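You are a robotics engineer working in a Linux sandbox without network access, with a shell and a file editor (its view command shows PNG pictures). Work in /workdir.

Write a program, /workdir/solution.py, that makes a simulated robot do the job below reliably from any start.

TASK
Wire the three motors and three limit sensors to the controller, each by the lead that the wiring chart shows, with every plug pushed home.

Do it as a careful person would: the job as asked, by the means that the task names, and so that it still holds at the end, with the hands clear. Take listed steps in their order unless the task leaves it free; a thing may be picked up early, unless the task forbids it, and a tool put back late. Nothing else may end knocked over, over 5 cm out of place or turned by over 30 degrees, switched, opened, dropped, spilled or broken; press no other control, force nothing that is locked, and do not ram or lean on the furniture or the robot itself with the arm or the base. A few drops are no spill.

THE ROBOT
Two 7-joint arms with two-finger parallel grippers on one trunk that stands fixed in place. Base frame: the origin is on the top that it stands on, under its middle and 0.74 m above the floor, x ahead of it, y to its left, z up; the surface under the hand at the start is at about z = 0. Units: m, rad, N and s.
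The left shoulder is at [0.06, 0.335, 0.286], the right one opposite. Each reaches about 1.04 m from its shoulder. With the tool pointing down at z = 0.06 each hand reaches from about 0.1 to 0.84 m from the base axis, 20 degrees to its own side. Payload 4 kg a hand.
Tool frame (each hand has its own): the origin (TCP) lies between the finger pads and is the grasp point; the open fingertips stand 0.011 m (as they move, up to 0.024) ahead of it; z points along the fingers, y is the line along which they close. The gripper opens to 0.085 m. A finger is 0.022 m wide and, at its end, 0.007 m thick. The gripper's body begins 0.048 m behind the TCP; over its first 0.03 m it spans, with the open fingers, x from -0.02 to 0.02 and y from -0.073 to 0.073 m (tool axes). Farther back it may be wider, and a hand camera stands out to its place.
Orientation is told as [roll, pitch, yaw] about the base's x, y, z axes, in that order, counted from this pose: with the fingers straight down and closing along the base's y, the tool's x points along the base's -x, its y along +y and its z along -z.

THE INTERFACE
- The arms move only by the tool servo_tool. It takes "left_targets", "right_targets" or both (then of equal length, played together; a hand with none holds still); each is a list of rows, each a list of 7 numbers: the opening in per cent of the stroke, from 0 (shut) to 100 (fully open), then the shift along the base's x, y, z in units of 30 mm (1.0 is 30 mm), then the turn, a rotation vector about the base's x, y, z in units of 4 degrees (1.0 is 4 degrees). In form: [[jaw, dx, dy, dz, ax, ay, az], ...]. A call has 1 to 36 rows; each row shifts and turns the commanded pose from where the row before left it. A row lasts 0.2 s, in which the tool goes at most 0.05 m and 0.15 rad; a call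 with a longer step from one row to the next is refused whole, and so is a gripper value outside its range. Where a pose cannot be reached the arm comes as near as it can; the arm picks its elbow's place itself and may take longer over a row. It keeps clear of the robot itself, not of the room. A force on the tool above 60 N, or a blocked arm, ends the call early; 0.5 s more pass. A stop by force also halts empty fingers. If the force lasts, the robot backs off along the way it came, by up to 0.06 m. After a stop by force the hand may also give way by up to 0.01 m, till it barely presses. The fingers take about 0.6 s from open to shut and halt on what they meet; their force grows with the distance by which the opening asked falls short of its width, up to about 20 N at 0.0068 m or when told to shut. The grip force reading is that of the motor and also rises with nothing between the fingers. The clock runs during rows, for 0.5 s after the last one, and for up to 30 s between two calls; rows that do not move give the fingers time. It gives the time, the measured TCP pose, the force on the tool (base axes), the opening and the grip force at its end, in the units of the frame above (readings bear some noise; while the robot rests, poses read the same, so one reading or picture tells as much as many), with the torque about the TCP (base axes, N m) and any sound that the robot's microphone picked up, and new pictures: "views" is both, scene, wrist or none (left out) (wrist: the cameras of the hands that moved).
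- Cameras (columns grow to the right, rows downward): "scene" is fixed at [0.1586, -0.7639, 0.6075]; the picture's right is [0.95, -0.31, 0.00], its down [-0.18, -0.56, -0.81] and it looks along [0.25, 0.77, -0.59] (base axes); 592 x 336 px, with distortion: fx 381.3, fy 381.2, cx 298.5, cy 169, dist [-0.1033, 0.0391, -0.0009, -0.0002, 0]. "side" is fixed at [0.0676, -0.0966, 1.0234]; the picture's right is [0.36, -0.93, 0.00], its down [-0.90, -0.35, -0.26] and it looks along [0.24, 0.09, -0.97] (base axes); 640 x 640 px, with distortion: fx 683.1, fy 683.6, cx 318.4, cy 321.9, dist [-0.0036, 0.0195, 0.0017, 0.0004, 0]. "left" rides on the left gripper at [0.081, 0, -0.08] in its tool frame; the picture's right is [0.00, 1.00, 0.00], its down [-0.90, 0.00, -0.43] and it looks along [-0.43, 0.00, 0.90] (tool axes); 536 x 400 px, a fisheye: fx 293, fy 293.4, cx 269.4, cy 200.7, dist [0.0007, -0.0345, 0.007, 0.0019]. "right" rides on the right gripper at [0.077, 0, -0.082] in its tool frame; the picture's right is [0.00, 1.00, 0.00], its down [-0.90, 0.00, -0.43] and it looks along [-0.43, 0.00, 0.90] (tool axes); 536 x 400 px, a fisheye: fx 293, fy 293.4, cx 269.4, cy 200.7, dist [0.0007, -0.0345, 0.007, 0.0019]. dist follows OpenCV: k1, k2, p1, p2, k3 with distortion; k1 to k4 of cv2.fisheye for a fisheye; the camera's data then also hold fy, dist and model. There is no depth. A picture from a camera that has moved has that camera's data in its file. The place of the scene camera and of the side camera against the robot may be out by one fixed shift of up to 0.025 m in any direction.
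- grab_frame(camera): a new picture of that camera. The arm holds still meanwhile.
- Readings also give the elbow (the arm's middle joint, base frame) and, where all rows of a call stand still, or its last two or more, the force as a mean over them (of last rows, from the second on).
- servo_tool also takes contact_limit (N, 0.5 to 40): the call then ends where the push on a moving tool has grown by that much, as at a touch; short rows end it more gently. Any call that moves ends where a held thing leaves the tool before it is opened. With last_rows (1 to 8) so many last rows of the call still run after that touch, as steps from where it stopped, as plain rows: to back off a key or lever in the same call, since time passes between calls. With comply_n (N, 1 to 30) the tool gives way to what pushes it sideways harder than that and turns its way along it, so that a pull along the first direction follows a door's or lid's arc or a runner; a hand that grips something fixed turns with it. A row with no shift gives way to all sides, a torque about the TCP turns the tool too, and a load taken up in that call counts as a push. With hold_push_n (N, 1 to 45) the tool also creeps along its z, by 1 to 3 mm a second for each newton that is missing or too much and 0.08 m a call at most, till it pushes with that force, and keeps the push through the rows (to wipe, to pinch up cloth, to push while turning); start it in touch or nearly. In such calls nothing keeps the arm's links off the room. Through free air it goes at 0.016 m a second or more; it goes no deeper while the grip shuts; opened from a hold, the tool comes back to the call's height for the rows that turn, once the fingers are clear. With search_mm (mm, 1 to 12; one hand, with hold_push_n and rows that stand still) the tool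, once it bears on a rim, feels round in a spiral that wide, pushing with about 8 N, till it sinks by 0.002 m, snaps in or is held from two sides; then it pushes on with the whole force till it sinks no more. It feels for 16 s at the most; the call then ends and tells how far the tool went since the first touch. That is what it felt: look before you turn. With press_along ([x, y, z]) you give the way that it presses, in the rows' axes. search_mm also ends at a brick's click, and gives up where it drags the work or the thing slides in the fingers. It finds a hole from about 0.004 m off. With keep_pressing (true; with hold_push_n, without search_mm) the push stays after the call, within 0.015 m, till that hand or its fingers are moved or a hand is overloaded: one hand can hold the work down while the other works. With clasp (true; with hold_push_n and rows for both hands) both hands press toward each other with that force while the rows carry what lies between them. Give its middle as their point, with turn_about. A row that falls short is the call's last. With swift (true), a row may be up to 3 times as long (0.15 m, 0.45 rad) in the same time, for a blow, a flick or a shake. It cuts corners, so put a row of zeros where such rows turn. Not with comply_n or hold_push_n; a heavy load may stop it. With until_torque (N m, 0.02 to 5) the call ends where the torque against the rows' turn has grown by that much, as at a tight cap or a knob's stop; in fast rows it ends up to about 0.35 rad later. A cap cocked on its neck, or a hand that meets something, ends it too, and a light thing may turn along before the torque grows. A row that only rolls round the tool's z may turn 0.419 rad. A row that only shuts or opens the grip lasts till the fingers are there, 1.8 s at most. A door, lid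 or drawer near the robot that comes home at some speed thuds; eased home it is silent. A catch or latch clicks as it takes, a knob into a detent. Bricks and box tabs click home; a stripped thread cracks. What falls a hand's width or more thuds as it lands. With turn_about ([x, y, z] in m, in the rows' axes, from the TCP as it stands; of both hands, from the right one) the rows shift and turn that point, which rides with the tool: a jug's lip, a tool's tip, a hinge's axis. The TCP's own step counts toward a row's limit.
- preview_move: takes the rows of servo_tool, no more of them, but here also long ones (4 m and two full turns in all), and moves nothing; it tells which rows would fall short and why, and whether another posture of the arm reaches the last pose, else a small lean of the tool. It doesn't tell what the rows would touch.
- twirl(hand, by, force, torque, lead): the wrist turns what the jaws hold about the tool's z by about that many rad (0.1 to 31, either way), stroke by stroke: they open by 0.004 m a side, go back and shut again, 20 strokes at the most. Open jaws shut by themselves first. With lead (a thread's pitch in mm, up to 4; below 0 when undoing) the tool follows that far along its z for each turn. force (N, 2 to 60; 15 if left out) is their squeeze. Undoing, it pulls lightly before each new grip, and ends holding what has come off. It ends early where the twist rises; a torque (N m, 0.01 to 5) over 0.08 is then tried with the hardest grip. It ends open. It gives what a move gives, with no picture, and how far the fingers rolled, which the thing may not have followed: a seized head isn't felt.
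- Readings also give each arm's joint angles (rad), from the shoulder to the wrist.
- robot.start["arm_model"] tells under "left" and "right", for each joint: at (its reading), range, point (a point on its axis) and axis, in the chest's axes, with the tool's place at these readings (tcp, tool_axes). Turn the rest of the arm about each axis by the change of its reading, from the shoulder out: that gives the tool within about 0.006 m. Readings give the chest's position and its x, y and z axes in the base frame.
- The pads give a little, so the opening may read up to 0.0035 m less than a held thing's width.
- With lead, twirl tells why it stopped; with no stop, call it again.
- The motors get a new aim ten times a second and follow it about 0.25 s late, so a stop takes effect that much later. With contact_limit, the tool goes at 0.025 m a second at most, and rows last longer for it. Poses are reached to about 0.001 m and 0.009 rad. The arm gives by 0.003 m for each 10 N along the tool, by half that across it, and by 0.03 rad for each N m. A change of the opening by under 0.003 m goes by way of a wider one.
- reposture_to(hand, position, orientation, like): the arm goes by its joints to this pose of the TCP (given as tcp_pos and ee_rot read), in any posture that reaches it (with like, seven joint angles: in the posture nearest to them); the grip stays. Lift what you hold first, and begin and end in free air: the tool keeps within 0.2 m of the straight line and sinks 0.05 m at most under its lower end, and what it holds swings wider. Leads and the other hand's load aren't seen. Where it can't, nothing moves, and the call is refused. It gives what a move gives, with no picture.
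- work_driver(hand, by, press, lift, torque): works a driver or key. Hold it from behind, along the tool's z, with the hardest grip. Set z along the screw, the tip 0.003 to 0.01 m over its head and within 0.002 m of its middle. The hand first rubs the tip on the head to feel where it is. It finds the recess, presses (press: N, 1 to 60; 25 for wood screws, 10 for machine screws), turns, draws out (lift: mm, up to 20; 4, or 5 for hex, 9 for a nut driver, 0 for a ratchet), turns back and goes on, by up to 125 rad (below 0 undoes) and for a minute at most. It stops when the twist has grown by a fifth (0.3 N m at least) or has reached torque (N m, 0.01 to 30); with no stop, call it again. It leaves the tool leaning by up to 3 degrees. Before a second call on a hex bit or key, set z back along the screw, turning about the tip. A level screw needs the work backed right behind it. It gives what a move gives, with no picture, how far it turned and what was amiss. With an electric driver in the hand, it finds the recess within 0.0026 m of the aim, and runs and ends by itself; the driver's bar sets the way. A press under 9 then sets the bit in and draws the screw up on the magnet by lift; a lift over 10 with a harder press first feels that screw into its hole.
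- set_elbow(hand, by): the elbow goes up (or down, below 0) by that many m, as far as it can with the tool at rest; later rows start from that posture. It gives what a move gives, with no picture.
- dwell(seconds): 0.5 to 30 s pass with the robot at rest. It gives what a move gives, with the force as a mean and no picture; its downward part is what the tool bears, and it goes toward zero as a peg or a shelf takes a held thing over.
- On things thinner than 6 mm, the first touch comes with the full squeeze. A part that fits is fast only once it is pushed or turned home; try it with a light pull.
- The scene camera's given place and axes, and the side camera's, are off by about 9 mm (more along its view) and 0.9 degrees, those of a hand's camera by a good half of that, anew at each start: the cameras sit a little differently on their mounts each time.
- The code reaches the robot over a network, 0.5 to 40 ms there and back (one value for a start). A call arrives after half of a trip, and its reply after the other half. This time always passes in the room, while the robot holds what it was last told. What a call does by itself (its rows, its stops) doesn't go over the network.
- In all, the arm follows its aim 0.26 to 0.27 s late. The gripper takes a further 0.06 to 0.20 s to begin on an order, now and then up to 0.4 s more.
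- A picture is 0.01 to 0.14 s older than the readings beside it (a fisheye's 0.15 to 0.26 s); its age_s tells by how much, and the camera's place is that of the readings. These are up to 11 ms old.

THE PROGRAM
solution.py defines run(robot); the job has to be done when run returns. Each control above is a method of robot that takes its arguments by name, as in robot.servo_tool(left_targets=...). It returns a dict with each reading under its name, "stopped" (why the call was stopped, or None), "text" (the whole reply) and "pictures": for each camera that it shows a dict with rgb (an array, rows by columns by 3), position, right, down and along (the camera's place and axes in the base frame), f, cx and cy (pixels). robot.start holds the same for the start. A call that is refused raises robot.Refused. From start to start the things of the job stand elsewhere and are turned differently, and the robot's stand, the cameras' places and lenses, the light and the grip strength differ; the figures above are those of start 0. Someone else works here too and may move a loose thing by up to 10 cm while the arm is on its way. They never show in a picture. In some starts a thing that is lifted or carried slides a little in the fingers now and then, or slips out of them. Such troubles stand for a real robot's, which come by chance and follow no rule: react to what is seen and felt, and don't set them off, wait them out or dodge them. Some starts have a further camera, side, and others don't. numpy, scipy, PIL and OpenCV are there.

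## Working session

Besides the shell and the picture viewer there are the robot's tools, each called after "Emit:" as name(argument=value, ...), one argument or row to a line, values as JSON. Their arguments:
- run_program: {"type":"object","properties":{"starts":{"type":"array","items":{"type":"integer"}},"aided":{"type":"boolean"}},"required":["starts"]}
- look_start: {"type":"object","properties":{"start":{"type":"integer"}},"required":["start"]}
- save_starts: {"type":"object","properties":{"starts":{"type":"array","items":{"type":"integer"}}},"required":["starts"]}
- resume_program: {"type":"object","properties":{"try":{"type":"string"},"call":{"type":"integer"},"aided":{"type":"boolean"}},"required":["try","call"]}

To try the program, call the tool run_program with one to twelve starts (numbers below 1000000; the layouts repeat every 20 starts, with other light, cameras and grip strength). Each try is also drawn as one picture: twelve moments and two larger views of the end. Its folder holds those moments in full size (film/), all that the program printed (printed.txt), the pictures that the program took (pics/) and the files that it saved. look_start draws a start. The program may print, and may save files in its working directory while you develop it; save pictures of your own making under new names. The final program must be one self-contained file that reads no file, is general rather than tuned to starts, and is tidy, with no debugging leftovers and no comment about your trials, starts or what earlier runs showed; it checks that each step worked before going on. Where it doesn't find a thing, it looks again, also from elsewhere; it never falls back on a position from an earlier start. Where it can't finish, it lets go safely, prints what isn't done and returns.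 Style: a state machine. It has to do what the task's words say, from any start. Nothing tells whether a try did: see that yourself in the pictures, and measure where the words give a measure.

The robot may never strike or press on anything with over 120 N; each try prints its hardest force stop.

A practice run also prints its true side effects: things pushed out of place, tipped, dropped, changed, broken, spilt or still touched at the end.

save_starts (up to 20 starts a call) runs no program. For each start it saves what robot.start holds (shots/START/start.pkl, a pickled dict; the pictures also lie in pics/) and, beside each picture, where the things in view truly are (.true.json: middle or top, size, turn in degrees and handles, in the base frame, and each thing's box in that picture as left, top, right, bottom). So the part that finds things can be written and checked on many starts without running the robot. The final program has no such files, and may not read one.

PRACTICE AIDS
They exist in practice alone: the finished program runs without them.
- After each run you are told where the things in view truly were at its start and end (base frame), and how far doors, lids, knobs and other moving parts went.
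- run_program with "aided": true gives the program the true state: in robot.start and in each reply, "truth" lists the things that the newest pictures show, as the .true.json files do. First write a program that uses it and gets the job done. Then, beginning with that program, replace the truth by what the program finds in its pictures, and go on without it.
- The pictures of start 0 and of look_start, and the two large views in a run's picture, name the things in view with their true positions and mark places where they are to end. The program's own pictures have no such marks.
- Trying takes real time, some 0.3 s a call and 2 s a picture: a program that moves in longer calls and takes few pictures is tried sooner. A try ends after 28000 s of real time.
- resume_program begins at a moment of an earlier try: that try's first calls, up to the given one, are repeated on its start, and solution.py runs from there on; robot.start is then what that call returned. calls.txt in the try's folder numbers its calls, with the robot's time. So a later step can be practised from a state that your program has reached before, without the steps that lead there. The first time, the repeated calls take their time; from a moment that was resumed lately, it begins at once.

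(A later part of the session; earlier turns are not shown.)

```bash
cd /workdir; ls; wc -l src/*.py; cat src/10_head.py src/20_row.py
```

```text
__pycache__
dev
pics
runs
shots
solution.py
src
start0
v
  190 src/10_head.py
   89 src/20_row.py
  153 src/30_plugs.py
  109 src/40_leads.py
  141 src/50_arm.py
  183 src/60_hand.py
   83 src/70_plan.py
  239 src/75_bench.py
  366 src/80_job.py
 1553 total
"""Wires three motors and three limit sensors to the controller, as the wiring chart shows.

The hand cameras are calibrated on the sockets and the chart is read. Then one plug after the
other is found, picked up, measured in the fingers, pushed home and checked. A plug that cannot
be taken where it lies is first moved to a better place. Lengths are in m, angles in rad.
"""
from collections import Counter, namedtuple
from enum import Enum
from itertools import permutations, product

import cv2
import numpy as np
from scipy.ndimage import maximum_filter1d
from scipy.optimize import least_squares
from scipy.sparse import csr_matrix
from scipy.sparse.csgraph import dijkstra
from scipy.spatial import cKDTree
from scipy.spatial.transform import Rotation

DEG = np.pi / 180
EX, EY, EZ = np.eye(3)
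HANDS = ("left", "right")

# The two kinds of plug: a coloured body with a metal tip in front and a black boot behind.
PlugKind = namedtuple("PlugKind", "width height tip_length cable")
BLADE = PlugKind(width=0.018, height=0.016, tip_length=0.013, cable=0.006)
PIN = PlugKind(width=0.014, height=0.014, tip_length=0.010, cable=0.0045)
BODY_LENGTH, BOOT_LENGTH, CABLE_LENGTH = 0.032, 0.010, 0.35
BOOT_WIDTHS = (0.0098, 0.0066)
TINTS = {"red": (2, 0.62), "yellow": (46, 0.75), "green": (131, 0.54), "blue": (222, 0.62), "purple": (279, 0.45)}
COLOURS = (*TINTS, "white")     # a tint is a hue in degrees and a saturation

# The sockets lie in one upright plane that faces the robot. Offsets run along y from the
# controller's middle; greys are those of the face, the rim and the opening; line is the chart's.
Socket = namedtuple("Socket", "name offset kind greys line on_controller")
MOTOR_GREYS, CONTROLLER_GREYS, SENSOR_GREYS = (40, 110, 27), (68, 135, 32), (140, 140, 45)
SOCKETS = (
    [Socket(f"{a} MOTOR", 0.297 - 0.066 * i, BLADE, MOTOR_GREYS, i, False) for i, a in enumerate("XYZ")]
    + [Socket(f"MOTORS {a}", 0.1 - 0.04 * i, BLADE, CONTROLLER_GREYS, i, True) for i, a in enumerate("XYZ")]
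    + [Socket(f"LIMITS {a}", -0.02 - 0.04 * i, PIN, CONTROLLER_GREYS, 3 + i, True) for i, a in enumerate("XYZ")]
    + [Socket(f"{a} LIMIT", -0.167 - 0.06 * i, PIN, SENSOR_GREYS, 3 + i, False) for i, a in enumerate("XYZ")]
)
SOCKET_HEIGHT, DEVICE_HEIGHT, DEVICE_DEPTH = 0.033, 0.078, 0.06
ROW_SPAN = (-0.312, 0.327)
CHART_FOOT, CHART_LEAN = 0.083, 30 * DEG        # the chart's board stands behind the devices
CHART_TOP_LINE, CHART_PITCH = 0.253, 0.0315     # measured up along the board

STROKE = 0.085
FINGER_THICKNESS, FINGER_WIDTH = 0.007, 0.022
FINGERTIP = 0.0238          # ahead of the TCP, at the openings that the plugs need
TOOL_DOWN = np.diag([-1.0, 1.0, -1.0])
JOINT_SPEED = 0.35          # rad/s, when the arm goes by its joints


# ---------------------------------------------------------------- geometry

def turn(axis, angle):
    """Rotation matrices about a base axis (0, 1 or 2), for one angle or an array of them."""
    c, s = np.cos(angle), np.sin(angle)
    i, j = (axis + 1) % 3, (axis + 2) % 3
    m = np.zeros(np.shape(angle) + (3, 3))
    m[..., axis, axis], m[..., i, i], m[..., j, j], m[..., j, i], m[..., i, j] = 1, c, c, s, -s
    return m


def attitude(yaw=0.0, pitch=0.0, roll=0.0):
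    return turn(2, yaw) @ turn(1, pitch) @ turn(0, roll)


def rotvec(matrix):
    return Rotation.from_matrix(matrix).as_rotvec()


def from_rotvec(vector):
    return Rotation.from_rotvec(vector).as_matrix()


def wrap(angle):
    return (angle + np.pi) % (2 * np.pi) - np.pi


def norm(v):
    return np.linalg.norm(v, axis=-1)


def ramp(value, start, end):
    """0 up to the start, 1 from the end on."""
    return np.clip((value - start) / (end - start), 0, 1)


def unit(v):
    return v / np.maximum(norm(v), 1e-12)[..., None]


class Pose:
    """A place p and axes R (columns)."""

    def __init__(self, p, R):
        self.p, self.R = np.array(p, float), np.array(R, float)

    def __matmul__(self, other):
        return Pose(self.p + self.R @ other.p, self.R @ other.R)

    def inverse(self):
        return Pose(-self.R.T @ self.p, self.R.T)

    def shifted(self, shift):
        return Pose(self.p + shift, self.R)

    def apply(self, points):
        return np.asarray(points) @ self.R.T + self.p

    @property
    def yaw(self):
        return np.arctan2(self.R[1, 0], self.R[0, 0])


def hand_pose(p, yaw=0.0, tilt=0.0, roll=0.0):
    """The fingers point down, and by tilt ahead; the camera trails behind."""
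    return Pose(p, attitude(yaw, -tilt, roll) @ TOOL_DOWN)


def seat(row, socket):
    """The pose of a plug that is home in a socket."""
    return row @ Pose([-BODY_LENGTH / 2, socket.offset, 0], np.eye(3))


class View:
    """One picture of a hand camera (a fisheye) with the pose it was taken from."""

    def __init__(self, picture, pose=None):
        self.picture, self.rgb = picture, np.ascontiguousarray(picture["rgb"][..., :3])
        self.pose = pose or self.stated_pose(picture)
        self.focal = np.array([picture["f"], picture.get("fy", picture["f"])])
        self.centre = np.array([picture["cx"], picture["cy"]])
        self.lens = np.r_[np.asarray(picture["dist"], float)[3::-1], 1.0]

    @staticmethod
    def stated_pose(picture):
        u, _, v = np.linalg.svd(np.array([picture["right"], picture["down"], picture["along"]]).T)
        return Pose(picture["position"], u @ v)

    def project(self, points):
        q = (np.asarray(points) - self.pose.p) @ self.pose.R
        r = np.hypot(q[..., 0], q[..., 1]) + 1e-12
        angle = np.minimum(np.arctan2(r, q[..., 2]), 1.6)
        return q[..., :2] * (angle * np.polyval(self.lens, angle ** 2) / r)[..., None] * self.focal + self.centre

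    def rays(self, pixels):
        m = (np.asarray(pixels, float) - self.centre) / self.focal
        angle = d = norm(m) + 1e-12
        for _ in range(6):
            angle = d / np.polyval(self.lens, angle ** 2)
        return np.concatenate([m * (np.sin(angle) / d)[..., None], np.cos(angle)[..., None]], -1) @ self.pose.R.T

    def on_level(self, pixels, z):
        rays = self.rays(pixels)
        return self.pose.p + rays * ((z - self.pose.p[2]) / np.minimum(rays[..., 2], -1e-3))[..., None]

    def inside(self, pixels, border=4):
        height, width = self.rgb.shape[:2]
        u, v = pixels[..., 0], pixels[..., 1]
        return ((u > border) & (u < width - border) & (v > border) & (v < height - border)
                & (norm((pixels - self.centre) / self.focal) < 1.01))

    def sample(self, points, image=None):
        """The image's values where a 2-D array of points is seen."""
        pixels = self.project(points).astype(np.float32)
        return cv2.remap(self.rgb if image is None else image, pixels[..., 0], pixels[..., 1], cv2.INTER_LINEAR)


def grid(origin, across, down, columns, rows):
    return (np.asarray(origin, float) + np.arange(columns)[None, :, None] * across
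            + np.arange(rows)[:, None, None] * down)


def best_match(scores):
    """Column and row (with fractions) and height of the highest score; None at the border."""
    row, column = np.unravel_index(scores.argmax(), scores.shape)
    if not (0 < row < scores.shape[0] - 1 and 0 < column < scores.shape[1] - 1):
        return None

    def vertex(a, b, c):
        return (a - c) / (2 * (a - 2 * b + c) - 1e-9)
    return (column + vertex(*scores[row, column - 1:column + 2]),
            row + vertex(*scores[row - 1:row + 2, column]), scores[row, column])


def correlate(image, template):
    return cv2.matchTemplate(image.astype(np.float32), template.astype(np.float32), cv2.TM_CCOEFF_NORMED)


# ---------------------------------------------------------------- the row of devices

def find_row(view):
    """Where the controller's middle meets the sockets' plane, from above: (score, x, y)."""
    step = 0.002
    x, y = np.meshgrid(0.075 - step * np.arange(46), 0.35 - step * np.arange(255), indexing="ij")
    on_row = (x > 0) & (x < DEVICE_DEPTH - 0.004)
    controller = on_row & (abs(y) < 0.122)
    motors = on_row & np.any([abs(y - s.offset) < 0.028 for s in SOCKETS[:3]], axis=0)
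    origin = np.array([0.75, view.pose.p[1] + 0.55, DEVICE_HEIGHT])
    points = grid(origin, -step * EY, -step * EX, 550, 250)
    seen = view.inside(view.project(points))
    logs = np.log(view.sample(points) + 8.0)
    logs[~seen] = np.median(logs[seen], axis=0)
    warmth = logs[..., 0] - logs[..., 1:].mean(-1)
    warmth = np.clip(warmth - np.median(warmth), -0.4, 0.15)
    brightness = np.clip(logs.mean(-1) - np.median(logs), -0.6, 0.3)
    match = best_match(0.7 * correlate(warmth, 0.3 * motors - controller)
                       + 0.3 * correlate(brightness, 0.5 * motors - controller))
    if match is None:
        return 0.0, 0.0, 0.0
    return match[2], origin[0] - step * match[1] - x[0, 0], origin[1] - step * match[0] - y[0, 0]


def find_table_edge(view, row):
    """The y of the table's left edge, beyond which a wall may stand; None where none is seen."""
    step = 0.002
    points = grid([row[0] + 0.15, row[1] + ROW_SPAN[1] + 0.06, 0], step * EY, -step * EX, 150, 150)
    logs = cv2.GaussianBlur(np.log(view.sample(points) + 8.0), (0, 0), 1.5)
    seen = view.inside(view.project(points), 8)
    change = np.median(np.where(seen[:, 6:] & seen[:, :-6], norm(logs[:, 6:] - logs[:, :-6]), 0), axis=0)
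    if change.max() < 0.08:
        return None
    return points[0, 3 + np.argmax(change > 0.6 * change.max()), 1]


PATCH_STEP = 0.00025


def socket_template(socket, blur):
    half = np.array([40, 32] if socket.kind is BLADE else [28, 28])
    y, z = np.meshgrid(*[(np.arange(8 * h + 4) - 4 * h - 1.5) * PATCH_STEP / 4 for h in half])
    outside = np.maximum(abs(y) - 0.0063, abs(z) - 0.0043) if socket.kind is BLADE else np.hypot(y, z) - 0.00305
    face, rim, opening = socket.greys
    fine = np.where(outside < 0, opening, np.where(outside < 0.001, rim, face)).astype(np.float32)
    return cv2.GaussianBlur(cv2.resize(fine, tuple(2 * half + 1), interpolation=cv2.INTER_AREA), (0, 0), blur)


def find_socket(view, socket, place, reach):
    """The pixel at which an empty socket is seen within reach of a place, or None."""
    if not view.inside(view.project(place), 20) or unit(place - view.pose.p)[0] < 0.42:
        return None
    margin, matches = int(reach / PATCH_STEP), []
    for blur in (1.5, 3.0, 4.5):
        template = socket_template(socket, blur)
        rows, columns = np.array(template.shape) + 2 * margin
        corner = place + np.array([0, columns - 1, rows - 1]) * PATCH_STEP / 2
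        patch = view.sample(grid(corner, -PATCH_STEP * EY, -PATCH_STEP * EZ, columns, rows)).mean(-1)
        matches.append(best_match(correlate(patch, template)) or (0, 0, 0))
    column, row, score = max(matches, key=lambda match: match[2])
    return view.project(place - np.array([0, column - margin, row - margin]) * PATCH_STEP) if score > 0.8 else None


def calibrate(pictures, room):
    """The row's pose and the error of a camera's mount, from pictures of the sockets; None if they don't agree."""
    def unpack(v):
        return Pose([room.face, room.middle, SOCKET_HEIGHT] + v[:3], turn(2, v[3])), Pose(v[4:7], from_rotvec(v[7:]))

    def predict(v):
        row, mount = unpack(v)
        return row.apply([s.offset * EY for s in SOCKETS]), [View(p, View.stated_pose(p) @ mount) for p in pictures]

    def misfit(v):
        places, views = predict(v)
        return np.array([views[i].project(places[k]) - pixel for i, k, pixel in seen])
    doubt = np.array([0.02, 0.02, 0.0003, 0.003] + [0.005] * 3 + [0.01] * 3)
    v = np.zeros(10)
    for reach in (0.016, 0.006, 0.003):
        places, views = predict(v)
        seen = [(i, k, find_socket(view, socket, places[k], reach))
                for i, view in enumerate(views) for k, socket in enumerate(SOCKETS)]
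        seen = [sighting for sighting in seen if sighting[2] is not None]
        if len(seen) < 6:
            return None
        v = least_squares(lambda v: np.r_[misfit(v).ravel() / 0.4, v / doubt], v, loss="soft_l1", x_scale=doubt).x
    agreeing = np.bincount([i for i, _, _ in seen], norm(misfit(v)) < 1.0)
    return unpack(v) if np.sum(agreeing >= 2) >= 3 else None
```

```bash
cd /workdir; cat src/30_plugs.py src/40_leads.py
```

```text
# ---------------------------------------------------------------- seeing plugs

def tint_strength(rgb, colour):
    """About 1 where white-balanced values have this colour, else 0."""
    hue, saturation = TINTS[colour]
    phases = (hue - np.array([0, 120, 240])) * DEG
    tint = rgb @ np.cos(phases) - 1.5 * abs(rgb @ np.sin(phases))
    return (tint / (0.7 * saturation * (rgb.max(-1) + 0.1))).clip(0, 1.2).astype(np.float32)


def read_chart(view, room):
    """The colours of the chart's six lines from the top down; None where they are not clear."""
    rows, up = 30, np.array([np.sin(CHART_LEAN), 0, np.cos(CHART_LEAN)])
    corner = np.array([room.face + CHART_FOOT, room.middle + 0.2, 0]) + (CHART_TOP_LINE + CHART_PITCH / 2) * up
    rgb = cv2.blur(view.sample(grid(corner, -0.002 * EY, -CHART_PITCH / rows * up, 200, 6 * rows)).astype(np.float32), (25, 1))
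    hue, saturation, _ = cv2.split(cv2.cvtColor(rgb / (np.percentile(rgb, 85, axis=0) + 1).astype(np.float32), cv2.COLOR_RGB2HSV))
    tints = np.array([saturation * (1 - (wrap((hue - tint) * DEG) / (40 * DEG)) ** 2).clip(0) for tint, _ in TINTS.values()])
    tints = maximum_filter1d(tints, 7, axis=1).reshape(len(TINTS), 6, -1)
    scores = np.concatenate([tints, [0.24 - tints.max(0)]])         # colour, line, place of reading
    orders = scores.argmax(0)
    complete = (np.sort(orders, axis=0) == np.arange(6)[:, None]).all(0)
    readings = Counter(map(tuple, orders[:, complete].T)).most_common(1)
    if not readings or readings[0][1] < max(40, 0.8 * complete.sum()):
        return None
    return [COLOURS[i] for i in readings[0][0]]


class Sight:
    """A view with its colours measured against the table's grey."""

    def __init__(self, view, room):
        self.view, self.room = view, room
        points = view.on_level(grid([20, 10], np.array([8, 0]), np.array([0, 8]), 62, 28), 0.0)
        on_table = (points[..., 0] < room.face - 0.01) & (points[..., 1] < room.edge)
        samples = view.rgb[10:234:8, 20:516:8][on_table if on_table.sum() > 100 else ...].reshape(-1, 3)
        self.rgb = (cv2.GaussianBlur(view.rgb.astype(np.float32), (0, 0), 0.6) / np.median(samples, axis=0)).astype(np.float32)
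        self.maps = {"black": -np.log(self.rgb.max(-1) + 0.1) / 0.6, "white": np.log(self.rgb.min(-1) + 0.1) / 0.45}
        self.saturation = np.ptp(self.rgb, axis=-1) / (self.rgb.max(-1) + 0.1)

    def strength(self, colour):
        """A map that rises by about 1 from the surroundings to a thing of this colour."""
        if colour not in self.maps:
            self.maps[colour] = tint_strength(self.rgb, colour)
        return self.maps[colour]

    def level(self, colour, points):
        """The colour's strength over a level grid of 2 mm, with the table at zero."""
        values = self.view.sample(points, self.strength(colour))
        if colour not in TINTS:
            bare = np.where(self.view.sample(points, self.saturation) < 0.12, values, np.median(values))
            values -= (cv2.medianBlur((bare * 40 + 128).clip(0, 255).astype(np.uint8), 41) - 128.0) / 40
            values *= 1.5
        return values * self.view.inside(self.view.project(points))

    def clutter(self, points, colours=COLOURS):
        """1 where leads lie on a level grid of 2 mm, else 0."""
        levels = np.max([self.level(colour, points) for colour in colours], axis=0)
        return ((levels > 0.45) & (points[..., 0] < self.room.face - 0.005)).astype(np.float32)

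    def contrast(self, colour, outline, places, axes, reach):
        """How well the outline of a plug fits at each of many poses, from about 0 to 1."""
        points, normals, weights, on_boot = outline
        reach = max(reach, 1.1 * norm(places[0] - self.view.pose.p) / self.view.focal[0])
        sides = np.vstack([points - reach * normals, points + reach * normals])
        world = places[:, None] + sides @ axes.swapaxes(1, 2)
        values = np.where(np.r_[on_boot, on_boot], self.view.sample(world, self.strength("black")),
                          self.view.sample(world, self.strength(colour)))
        return np.tanh(1.2 * (values[:, :len(points)] - values[:, len(points):])).clip(-0.3) @ weights


def plug_outline(kind, eye):
    """Points, outward normals, weights and boot marks on a plug's outline, seen from a place in its frame."""
    bevel = 0.001
    half = np.array([BODY_LENGTH, kind.width, kind.height]) / 2 - bevel
    found = []
    for along, shares in ((0, (-0.8, -0.4, 0, 0.4, 0.8)), (1, (-0.85, 0.85)), (2, (-0.5, 0.5))):
        i, j = (along + 1) % 3, (along + 2) % 3
        for a, b, share in product((-1, 1), (-1, 1), shares):
            point = np.zeros(3)
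            point[[along, i, j]] = half[[along, i, j]] * [share, a, b]
            ray = unit(eye - point)
            if (a * ray[i] > 0) != (b * ray[j] > 0):
                normal = np.cross(np.eye(3)[along], ray)
                length = norm(normal) * 2 * half[along] / len(shares)
                normal = unit(normal) * np.sign(a * normal[i] + b * normal[j])
                found.append((point + bevel * normal, normal, length, False))
    rear = -BODY_LENGTH / 2
    ray = unit(eye - rear * EX)
    side = unit(np.cross(EX, ray))
    facing, forward = np.cross(side, EX), np.cross(ray, side)
    hidden = max(ray[0] / max(ray @ facing, 0.1), 0) * kind.height / 2
    for share, sign in product((0.2, 0.5, 0.8), (-1, 1)):
        if share * BOOT_LENGTH > hidden:
            radius = np.interp(share, [0, 1], BOOT_WIDTHS) / 2
            found.append(((rear - share * BOOT_LENGTH) * EX + sign * radius * side, sign * side, 0.004, True))
    found.append(((rear - BOOT_LENGTH) * EX + kind.cable / 2 * facing, -forward, 0.01, True))
    found.append((rear * EX + (kind.height / 2 if hidden else BOOT_WIDTHS[0] / 2) * facing, forward, 0.012, True))
    points, normals, weights, on_boot = map(np.array, zip(*found))
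    return points, normals, weights / weights.sum(), on_boot


def fit_plug(sights, colour, kind, guess, spread, doubt=None, rounds=9):
    """The pose near a guess at which a plug fits the sights best, and how well it does.

    Spread gives the range of the search in the plug's x, y, z, roll, pitch and yaw; doubt, how far
    each may well be from the guess.
    """
    random, spread = np.random.default_rng(0), np.array(spread, float)
    doubt = np.maximum(10 * spread if doubt is None else doubt, 1e-6)

    def poses(offsets):
        return guess.p + offsets[:, :3] @ guess.R.T, guess.R @ from_rotvec(offsets[:, 3:])

    def scores(offsets, reach):
        places, axes = poses(offsets)
        return np.mean([sight.contrast(colour, plug_outline(kind, (sight.view.pose.p - places[0]) @ axes[0]),
                                       places, axes, reach) for sight in sights], axis=0)
    mean, scatter = np.zeros(6), np.diag(spread)
    for reach in np.geomspace(0.0025, 0.0005, rounds):
        offsets = mean + random.normal(size=(400, len(scatter))) @ scatter
        offsets[0] = mean
        best = offsets[np.argsort(0.01 * np.sum((offsets / doubt) ** 2, -1) - scores(offsets, reach))[:30]]
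        scatter = np.linalg.qr(best - (mean + best.mean(0)) / 2, mode="r") * 1.15 / np.sqrt(len(best))
        mean = best.mean(0)
    places, axes = poses(mean[None])
    return Pose(places[0], axes[0]), scores(mean[None], 0.0012)[0]


def find_plugs(sight, colour, kind, low, high):
    """Plugs of one colour that lie between two corners on the table: (score, pose), best first."""
    step, z = 0.002, kind.height / 2
    columns, rows = ((np.array(high) - low) / step + 1).astype(int)
    points = grid([*low, z], step * EX, step * EY, columns, rows)
    solid = cv2.erode(sight.level(colour, points), cv2.getStructuringElement(cv2.MORPH_ELLIPSE, (5, 5)))
    solid = cv2.GaussianBlur(solid.clip(0), (0, 0), 2)
    peaks = np.argwhere((solid == cv2.dilate(solid, np.ones((13, 13)))) & (solid > 0.1))
    shifts = grid([-0.009, -0.009, 0], 0.003 * EX, 0.003 * EY, 7, 7).reshape(-1, 3)
    found = []
    for row, column in sorted(peaks, key=lambda peak: -solid[tuple(peak)])[:7]:
        trials = []
        for axes in turn(2, np.arange(0, 360, 15) * DEG):
            places = points[row, column] + shifts
            outline = plug_outline(kind, (sight.view.pose.p - points[row, column]) @ axes)
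            scores = sight.contrast(colour, outline, places, np.tile(axes, (len(places), 1, 1)), 0.0025)
            trials.append((scores.max(), Pose(places[scores.argmax()], axes)))
        guess = max(trials, key=lambda trial: trial[0])[1]
        pose, score = fit_plug([sight], colour, kind, guess, [0.002, 0.002, 0, 0, 0, 0.1], rounds=5)
        found.append((score, pose))
    found.sort(key=lambda plug: -plug[0])
    return [(score, pose) for i, (score, pose) in enumerate(found)
            if all(norm(pose.p - other.p) > 0.013 for _, other in found[:i])]


# ---------------------------------------------------------------- tracing leads

Plug = namedtuple("Plug", "colour kind pose")
# A lead's line of points (x, y) runs from end to end, and starts at a socket if it is in one. Its
# plugs are the loose ones seen at the two ends; its covers, the colours of leads that lie on it.
Lead = namedtuple("Lead", "colour kind line plugs covers")


def heading(v):
    return np.arctan2(v[..., 1], v[..., 0])


def arc_lengths(line):
    return np.r_[0, np.cumsum(norm(np.diff(line, axis=0)))]


def nearest(points, others):
    """The distance from each of the points to the nearest of the others."""
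    return cKDTree(others).query(points)[0] if len(others) else np.full(np.shape(points)[:-1], np.inf)


class Table:
    """The leads' colours on the table in front of the devices, gathered from one sight or more."""
    STEP, SHAPE = 0.002, (441, 200)

    def __init__(self, sight):
        self.room, self.overview = sight.room, sight
        self.low = np.array([self.room.face - 0.402, self.room.middle - 0.42])
        self.points = grid([*self.low, 0.005], self.STEP * EX, self.STEP * EY, *self.SHAPE[::-1])
        self.seen = np.zeros(self.SHAPE, bool)
        self.levels = {name: np.zeros(self.SHAPE) for name in (*COLOURS, "black")}
        self.plugs = {colour: [] for colour in COLOURS}
        cells = np.arange(self.seen.size).reshape(self.SHAPE)
        self.links = np.hstack([[a.ravel(), b.ravel()] for a, b in (
            (cells[1:], cells[:-1]), (cells[:, 1:], cells[:, :-1]),
            (cells[1:, 1:], cells[:-1, :-1]), (cells[1:, :-1], cells[:-1, 1:]))])

    def add(self, sight, kinds):
        """Takes in what is new in a sight, and its plugs of the given colours and kinds."""
        fresh = sight.view.inside(sight.view.project(self.points)) & ~self.seen
        self.seen |= fresh
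        for name, level in self.levels.items():
            level[fresh] = sight.level(name, self.points)[fresh].clip(0, 1)
        for colour, kind in kinds.items():
            self.plugs[colour] += find_plugs(sight, colour, kind, self.low, self.points[-1, -1, :2])

    def cells(self, points):
        columns, rows = np.rint((np.asarray(points)[..., :2] - self.low) / self.STEP).astype(int).T
        return np.ravel_multi_index((rows, columns), self.SHAPE, mode="clip")

    def trace(self, colour, start, goals):
        """Follows a cable from a point: its line, and which of the goals it ends at (or None)."""
        places, anything = self.points[..., :2].reshape(-1, 2), np.max(list(self.levels.values()), axis=0)
        toll = (1 + 3 * (1 - self.levels[colour] / 0.7).clip(0) + 12 * (1 - anything / 0.6).clip(0)).ravel()
        (a, b), first = self.links, self.cells(start)
        graph = csr_matrix((norm(places[a] - places[b]) * (toll[a] + toll[b]) / 2, (a, b)), (len(toll),) * 2)
        costs, before = dijkstra(graph, directed=False, indices=first, return_predecessors=True)
        before[first] = first
        lengths, hop = norm(places - places[before]), before
        for _ in range(9):
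            lengths, hop = lengths + lengths[hop], hop[hop]
        gains = lengths - 0.25 * costs          # grows along the colour, and falls over the bare table
        ends = [self.cells(goal) for goal in goals]
        found = next((i for i, end in enumerate(ends) if gains[end] > gains.max() - 0.06), None)
        path = [gains.argmax() if found is None else ends[found]]
        while path[-1] != first:
            path.append(before[path[-1]])
        return places[path[::-1] + path[:1]], found

    def lead(self, colour, kind, seats):
        """The lead of a colour, which has plugs in these seats; None where it is not seen."""
        view = self.overview.view
        boots = [view.on_level(view.project(seat.apply(-(BODY_LENGTH / 2 + BOOT_LENGTH) * EX)), 0.005) for seat in seats]
        if len(boots) == 2:
            return Lead(colour, kind, self.trace(colour, boots[0], boots[1:])[0], (None, None), set())
        seen = [(score, pose) for score, pose in sorted(self.plugs[colour], key=lambda plug: -plug[0])
                if score > 0.2 and all(norm(np.cross(seat.p - pose.p, unit(view.pose.p - pose.p))) > 0.018 for seat in seats)]
        for first in [(0, Pose(boots[0], np.eye(3)))] if boots else seen[:3]:
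            others = [plug for plug in seen if norm(plug[1].p - first[1].p) > 0.03]
            line, found = self.trace(colour, first[1].p, [pose.p for _, pose in others])
            length = arc_lengths(line)[-1]
            if boots or length > 0.2:
                ends = ((first, line), ((0, None) if found is None else others[found], line[::-1]))
                plugs = [Plug(colour, kind, self.outward(pose, points))
                         if score > (0.25 if length > 0.35 else 0.45) else None for (score, pose), points in ends]
                return Lead(colour, kind, line, plugs, set())
        return None

    @staticmethod
    def outward(pose, line):
        """A plug's pose with its tip away from the line that starts at it."""
        backward = (line[:13][-1] - line[0]) @ pose.R[:2, 0] > 0
        return Pose(pose.p, turn(2, np.pi * backward) @ pose.R)

    def leads(self, kinds, seats):
        """The leads that are seen, by colour. Where two cross, the colour of the lower one breaks off."""
        def hidden(lead, other):
            cells = self.cells(lead.line[nearest(lead.line, other.line) < 0.011])
            return (self.levels[other.colour] - self.levels[lead.colour]).ravel()[cells].max(initial=0)
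        leads = list(filter(None, (self.lead(colour, kind, seats[colour]) for colour, kind in kinds.items())))
        for lead, other in permutations(leads, 2):
            if hidden(lead, other) > np.clip(hidden(other, lead), 0.2, 0.6):
                lead.covers.add(other.colour)
        return {lead.colour: lead for lead in leads}

    def shows_plug(self, colour, seat):
        """Whether the overview has this colour on top of a seat."""
        top = seat.apply(grid([-0.012, -0.003, 0.007], 0.003 * EX, 0.002 * EY, 6, 4))
        return self.overview.view.sample(top, self.overview.strength(colour)).mean() > 0.3
```

```bash
cd /workdir; cat src/50_arm.py src/60_hand.py
```

```text
# ---------------------------------------------------------------- the arms and the room

def hand_outline(opening):
    """Points on the fingers and their links, in the tool frame."""
    heights, known = [0.0, 0.016, 0.032, 0.039, 0.046, 0.054, 0.062, 0.072, 0.083, 0.094], [0, 0.032, 0.046, 0.072, 0.094]
    half_x = np.interp(heights, [0.03, 0.05, 0.07], [FINGER_WIDTH / 2, 0.014, 0.02])
    half_y = np.interp(heights, known, np.array([FINGER_THICKNESS, 0.015, 0.032, 0.057, 0.064])
                       + np.array([1, 1, 1, 0.15, 0.15]) * opening / 2)
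    return np.array([[i * x, j * y, FINGERTIP - h] for x, y, h in zip(half_x, half_y, heights)
                     for i in (-1, 0, 1) for j in (-1, 0, 1)])


def zyz_angles(R):
    """Both sets of z-y-z angles of rotation matrices: (2, n, 3)."""
    first = np.stack([np.arctan2(R[:, 1, 2], R[:, 0, 2]), np.arccos(np.clip(R[:, 2, 2], -1, 1)),
                      np.arctan2(R[:, 2, 1], -R[:, 2, 0])], -1)
    return np.array([first, first * [1, -1, 1] + [np.pi, 0, np.pi]])


def steps(start, goals, shift=0.04, angle=0.13):
    """Poses at short steps along straight lines through the goals."""
    poses = []
    for goal in goals:
        d, w = goal.p - start.p, rotvec(goal.R @ start.R.T)
        count = int(max(norm(d) / shift, norm(w) / angle)) + 1
        poses += [Pose(start.p + d * k / count, from_rotvec(w * k / count) @ start.R) for k in range(1, count + 1)]
        start = goal
    return poses


class Arm:
    """The kinematics of one arm, for many postures at once."""
    # Balls (x, y, z, radius in the tool frame) round the gripper's body, the wrist and the cameras.
    HAND_BALLS = np.array([[0, 0, -0.1, 0.045], [0, 0, -0.16, 0.052], [0, 0, -0.23, 0.06],
                           [0.08, 0, -0.09, 0.028], [0.055, 0, -0.16, 0.048]])
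    UPPER_ARM, FOREARM = ((0.35, 0.05), (0.7, 0.058), (1.0, 0.072)), ((0.35, 0.055), (0.7, 0.055), (1.0, 0.065))

    def __init__(self, model, chest):
        self.at, self.limits = np.array(model["at"]), np.array(model["range"]).T
        self.points, self.axes = chest.apply(model["point"]), unit(np.array(model["axis"]) @ chest.R.T)
        self.crosses = np.array([np.cross(np.eye(3), axis) for axis in self.axes])
        self.tool = chest @ Pose(model["tcp"], np.array(model["tool_axes"]).T)
        points, axes, tcp, self.upright_tool = self.chain(np.zeros(7))
        self.signs = np.sign(axes[np.arange(7), [2, 1] * 3 + [2]])
        self.shoulder = points[1]
        self.lengths = np.diff([points[1, 2], points[3, 2], points[5, 2], tcp[2]])

    def chain(self, q):
        """The joints' points and axes and the tool's place and axes."""
        R, shift, points, axes = np.broadcast_to(np.eye(3), q.shape[:-1] + (3, 3)), 0.0, [], []
        for i, cross in enumerate(self.crosses):
            points.append(R @ self.points[i] + shift)
            axes.append(R @ self.axes[i])
            angle = (q[..., i] - self.at[i])[..., None, None]
            R = R @ (np.eye(3) + np.sin(angle) * cross + (1 - np.cos(angle)) * (cross @ cross))
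            shift = points[-1] - R @ self.points[i]
        return np.stack(points, -2), np.stack(axes, -2), R @ self.tool.p + shift, R @ self.tool.R

    def follow(self, q, poses):
        """The postures that the servo's least joint motion leads to: (poses, n, 7)."""
        track = []
        for pose in poses:
            points, axes, tcp, R = self.chain(q)
            jacobian = np.concatenate([np.cross(axes, tcp[:, None] - points), axes], -1)
            error = np.concatenate([pose.p - tcp, rotvec(pose.R @ R.swapaxes(1, 2))], -1)[..., None]
            q = q + (jacobian @ np.linalg.solve(jacobian.swapaxes(1, 2) @ jacobian + 1e-5 * np.eye(6), error))[..., 0]
            track.append(q)
        return np.array(track)

    def reaches(self, pose):
        """Whether the wrist is neither too near to the shoulder nor too far from it."""
        upper, fore, hand = self.lengths
        span = norm(pose.p - hand * pose.R[:, 2] - self.shoulder)
        return np.sqrt(upper ** 2 + fore ** 2 + 2 * upper * fore * np.cos(self.limits[1, 3] - 0.06)) < span < upper + fore - 0.02

    def postures(self, pose):
        """Postures that reach a pose, with the elbow at many places above the arm."""
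        if not self.reaches(pose):
            return np.zeros((0, 7))
        upper, fore, hand = self.lengths
        span = pose.p - hand * pose.R[:, 2] - self.shoulder
        along = (upper ** 2 - fore ** 2 + span @ span) / (2 * norm(span))
        side = unit(np.cross(span, EZ))
        swivel = np.arange(-85, 90, 10)[:, None] * DEG
        elbow = along * unit(span) + np.sqrt(upper ** 2 - along ** 2) * (
            np.cos(swivel) * np.cross(side, unit(span)) + np.sin(swivel) * side)
        a, b = unit(elbow), unit(span - elbow)
        hinge = unit(np.cross(a, b))
        shoulders = zyz_angles(np.stack([np.cross(hinge, a), hinge, a], -1))
        wrists = zyz_angles(np.stack([np.cross(hinge, b), hinge, b], 1) @ pose.R @ self.upright_tool.T)
        bend = np.arccos(np.sum(a * b, -1))[:, None]
        q = np.concatenate([np.hstack([s, bend, w]) for s in shoulders for w in wrists]) * self.signs
        q = wrap(self.follow(wrap(q), [pose] * 3)[-1])
        return q[self.slack(q) > 0]

    def slack(self, q):
        """How far the joints are from their ends, less a margin."""
        return (np.minimum(q - self.limits[0], self.limits[1] - q) * [1, 1, 1, 3, 1, 1, 1]).min(-1) - 0.1

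    def balls(self, q):
        """Centres and radii of balls round the arm, and the tool's place and axes."""
        points, _, tcp, R = self.chain(q)
        shoulder, elbow, wrist = (points[..., i, :] for i in (1, 3, 5))
        centres = ([shoulder + f * (elbow - shoulder) for f, _ in self.UPPER_ARM]
                   + [elbow + f * (wrist - elbow) for f, _ in self.FOREARM]
                   + [tcp + R @ ball[:3] for ball in self.HAND_BALLS])
        radii = [r for _, r in self.UPPER_ARM + self.FOREARM] + list(self.HAND_BALLS[:, 3])
        return np.stack(centres, -2), np.array(radii), tcp, R


class Room:
    """The things that the hands and arms keep clear of, as boxes."""

    def __init__(self, face, middle, edge, columns):
        self.face, self.middle, self.edge, self.columns = face, middle, edge, columns       # the arms stand on these
        self.row = Pose([face, middle, SOCKET_HEIGHT], np.eye(3))
        right, left = middle + np.array(ROW_SPAN)
        far = 9.0
        self.boxes = np.array([
            [[face, right, -far], [face + DEVICE_DEPTH, left, DEVICE_HEIGHT]],
            [[face + 0.016, right, -far], [face + DEVICE_DEPTH, left, 0.105]],     # shafts and plungers
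            [[face + 0.075, -far, -far], [far, left, 0.1]],                        # the chart's foot
            [[face + 0.12, -far, -far], [far, left, 0.3]],
            [[face + 0.25, -far, -far], [far, far, far]],                          # the walls
            [[-far, edge, -far], [far, far, far]],
            [[0.08, -far, -far], [far, right - 0.09, 0.04]],                       # other work on the table
            [[face + 0.03, -far, -far], [far, right - 0.07, 0.3]],
            [[-0.06, -0.04, -far], [0.06, 0.04, 1.1]],                             # the robot's mast
        ])
        self.filled = set()     # the sockets with a plug in them

    def distance(self, points):
        plugs = [[[self.face - 0.045, self.middle + s.offset - 0.009, -1], [self.face, self.middle + s.offset + 0.009, 0.041]]
                 for s in self.filled]
        boxes = np.concatenate([self.boxes, np.reshape(plugs, (-1, 2, 3))])
        beyond = np.maximum(boxes[:, 0] - points[..., None, :], points[..., None, :] - boxes[:, 1])
        return (norm(np.maximum(beyond, 0)) + np.minimum(beyond.max(-1), 0)).min(-1)

    def hand_gap(self, tcp, R, opening):
        """The room left round the fingers and their links."""
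        return self.distance(tcp[..., None, :] + hand_outline(opening) @ R.swapaxes(-1, -2)).min(-1)
# ---------------------------------------------------------------- moving a hand

class Hitch(Exception):
    """A step did not go as planned."""


class Hand:
    """One arm with its gripper and camera. Both hands share the newest readings."""

    def __init__(self, robot, name, readings):
        self.robot, self.name, self.readings = robot, name, readings
        chest = Pose(readings["chest position"], np.array(readings["chest axes"]).T)
        self.arm = Arm(robot.start["arm_model"][name], chest)
        self.opening = min(self.width, STROKE)
        self.mount = Pose(np.zeros(3), np.eye(3))     # corrects the camera's stated pose
        self.parked = self.q                          # its posture while the other hand works
        self.other = self.room = None

    @property
    def pose(self):
        roll, pitch, yaw = self.readings[self.name + "_ee_rot"]
        return Pose(self.readings[self.name + "_tcp_pos"], attitude(yaw, pitch, roll) @ TOOL_DOWN)

    @property
    def q(self):
        return np.array(self.readings[self.name + "_joint angles"])

    @property
    def width(self):
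        return self.readings[self.name + "_gripper_width"]

    def view(self):
        """The picture that came with the last move."""
        picture = self.readings["pictures"][self.name]
        return View(picture, View.stated_pose(picture) @ self.mount)

    def glide(self, *goals, opening=None, rest=0, step=0.04, **options):
        """Goes in straight lines through the goals and rests for some rows. Tells why it was stopped."""
        if opening is not None:
            self.opening = opening
        jaw, poses = 100 * self.opening / STROKE, [self.pose] + steps(self.pose, goals, step)
        rows = [[jaw, *(b.p - a.p) / 0.03, *rotvec(b.R @ a.R.T) / (4 * DEG)] for a, b in zip(poses, poses[1:])]
        rows = np.array(rows + [[jaw, 0, 0, 0, 0, 0, 0]] * rest, float).tolist()
        for first in range(0, len(rows), 36):
            self.readings.update(self.robot.servo_tool(**{self.name + "_targets": rows[first:first + 36]}, **options))
            if self.readings["stopped"]:
                break
        return self.readings["stopped"]

    def move(self, *goals, **options):
        """A glide through free air, which has to arrive."""
        stopped = self.glide(*goals, **options)
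        if stopped or norm(self.pose.p - goals[-1].p) > 0.012 or norm(rotvec(self.pose.R @ goals[-1].R.T)) > 0.06:
            raise Hitch(f"the {self.name} hand fell short ({stopped})")

    def settle(self, goal, tolerance):
        for _ in range(3):
            if norm(goal.p - self.pose.p) < tolerance:
                break
            self.move(Pose(self.pose.p + 0.85 * (goal.p - self.pose.p), goal.R), rest=1)

    def look(self, *goals, **options):
        stopped = self.glide(*goals, rest=4, views="wrist", **options)
        if stopped:
            raise Hitch(f"the {self.name} hand was stopped ({stopped})")
        return self.view()

    def gaps(self, q, opening):
        """The room left round the arm and round the fingers, in these postures."""
        centres, radii, tcp, R = self.arm.balls(q)
        others, other_radii, other_tcp, _ = self.other.arm.balls(self.other.parked)
        columns = [self.other.arm.shoulder * [1, 1, f] for f in (0.3, 0.65, 1.0)]
        others, other_radii = np.vstack([others, other_tcp, *columns]), np.r_[other_radii, 0.08, 0.06, 0.06, 0.07]
        to_other = norm(np.concatenate([centres, tcp[..., None, :]], -2)[..., None, :] - others) - other_radii
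        to_other = (to_other.min(-1) - np.r_[radii, 0.07]).min(-1) - 0.02
        to_column = (norm(centres[..., 6:, :2] - self.arm.shoulder[:2]) - radii[6:] - 0.06
                     + np.maximum(centres[..., 6:, 2] - self.arm.shoulder[2], 0)).min(-1)
        to_room = (np.minimum(self.room.distance(centres), centres[..., 2] - 0.02) - radii).min(-1)
        return np.minimum.reduce([to_other, to_column, to_room]), self.room.hand_gap(tcp, R, opening)

    def strain(self, q, poses, opening):
        """A cost for serving the poses from each of the postures q; infinite where it cannot be done."""
        track = np.concatenate([q[None], self.arm.follow(q, steps(poses[0], poses))])
        slack = self.arm.slack(track).min(0)
        fit = (slack > 0) & (abs(np.diff(track, axis=0)).max((0, 2)) < 0.4)
        cost = np.full(len(q), np.inf)
        if fit.any():
            gap = self.gaps(track[::2, fit], opening)[0].min(0)
            cost[fit] = np.where(gap > 0, 0.6 / (slack[fit] + 0.1) + 0.1 / (abs(gap) + 0.02), np.inf)
        return cost

    def ways(self, poses, opening):
        """Postures at the first pose from which the servo gets through all the poses: (cost, posture), best first."""
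        if not all(self.arm.reaches(pose) for pose in poses):
            return []
        q = self.arm.postures(poses[0])
        if len(q) == 0:
            return []
        cost = self.strain(q, poses, opening) + abs(q - self.q).max(-1) / JOINT_SPEED
        return [(cost[i], q[i]) for i in np.argsort(cost) if np.isfinite(cost[i])]

    def passable(self, track):
        """Which of these tracks of postures (steps, n, 7) keep clear, as far as their ends do."""
        tcp = self.arm.chain(track)[2]
        clear = tcp[..., 2].min(0) > np.minimum(tcp[0, :, 2], tcp[-1, :, 2]).clip(max=0.12) - 0.012
        for gap in self.gaps(track, STROKE / 2):
            ends = np.minimum(np.minimum(gap[0], gap[-1]), 0.02)
            clear &= (gap.min(0) > ends - 0.004)
        return clear & (self.arm.slack(track[1:]).min(0) > -0.05)

    def swings(self, start, goal):
        """Which of these straight ways in joint space the robot may take."""
        shares = np.linspace(0, 1, 13)[:, None, None]
        track = start + shares * (goal - start)
        tcp = self.arm.chain(track)[2]
        clear = ((norm(tcp - tcp[0] - shares * (tcp[-1] - tcp[0])).max(0) < 0.16)
                 & (tcp[..., 2].min(0) > np.minimum(tcp[0, :, 2], tcp[-1, :, 2]) - 0.035))
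        if clear.any():
            clear[clear] = self.passable(track[:, clear])
        return clear

    def route(self, goal):
        """Postures by which the arm gets to a posture; None where no way is found."""
        start, random = self.q[None], np.random.default_rng(0)
        if self.swings(start, goal[None])[0]:
            return [goal]
        for spread in (0.15, 0.3, 0.5, 0.8):
            via = (start + goal) / 2 + spread * random.normal(size=(500, 7))
            via = via[self.arm.slack(via) > 0]
            via = via[(np.minimum(*self.gaps(via, STROKE)) > 0.02) & (self.arm.chain(via)[2][:, 2] > 0.12)]
            via = via[np.argsort(abs(via - start).max(-1) + abs(via - goal).max(-1))[:150]]
            via = via[self.swings(start, via)]
            via = via[self.swings(via, goal[None])]
            if len(via):
                return [via[0], goal]
        return None

    def go_to(self, poses, opening):
        """Travels to the first pose, in a posture from which the servo gets through the others.

        Tells whether there was a way; if not, the arm has not moved.
        """
        ways = self.ways(poses, opening)
        if not ways:
            return False
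        for goals in ([poses[0]], [Pose(np.r_[p.p[:2], max(p.p[2], 0.17)], p.R) for p in (self.pose, poses[0])] + poses[:1]):
            track = np.concatenate([self.q[None, None], self.arm.follow(self.q[None], steps(self.pose, goals))])
            if (abs(np.diff(track, axis=0)).max() < 0.4 and self.passable(track)[0]
                    and self.strain(track[-1], poses, opening)[0] < ways[0][0]):
                self.move(*goals, opening=opening)
                return True
        for _, goal in ways[:6]:
            route = self.route(goal)
            if route:
                if self.opening > STROKE / 2 > opening:
                    self.glide(opening=opening, rest=1)
                for posture in route:
                    self.reposture(posture)
                self.move(poses[0], opening=opening)
                return True
        return False

    def reposture(self, q):
        _, _, tcp, R = self.arm.chain(q)
        angles = Rotation.from_matrix(R @ TOOL_DOWN).as_euler("xyz")
        try:
            self.readings.update(self.robot.reposture_to(hand=self.name, position=tcp.tolist(),
                                                         orientation=angles.tolist(), like=q.tolist()))
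        except self.robot.Refused as refusal:
            raise Hitch(f"the {self.name} arm refused a posture ({refusal})") from refusal
        if self.readings["stopped"]:
            raise Hitch(f"the {self.name} arm was stopped ({self.readings['stopped']})")

    def park(self):
        """Goes up and out of the other hand's way."""
        side = min(0.9 * self.arm.shoulder[1], self.room.edge - 0.2)
        places = [(0.3, 0.58, 25), (0.42, 0.55, 12), (0.42, 0.46, 12)]
        if side < 0.8 * self.arm.shoulder[1] and side > 0:      # too near to the wall to lean back
            del places[0]
        if not any(self.go_to([hand_pose([x, side, z], yaw * DEG, tilt * DEG)], self.opening)
                   for (x, z, tilt), yaw in product(places, (0, 40, -40))):
            raise Hitch(f"the {self.name} arm finds no way to its rest")
        self.parked = self.q
```

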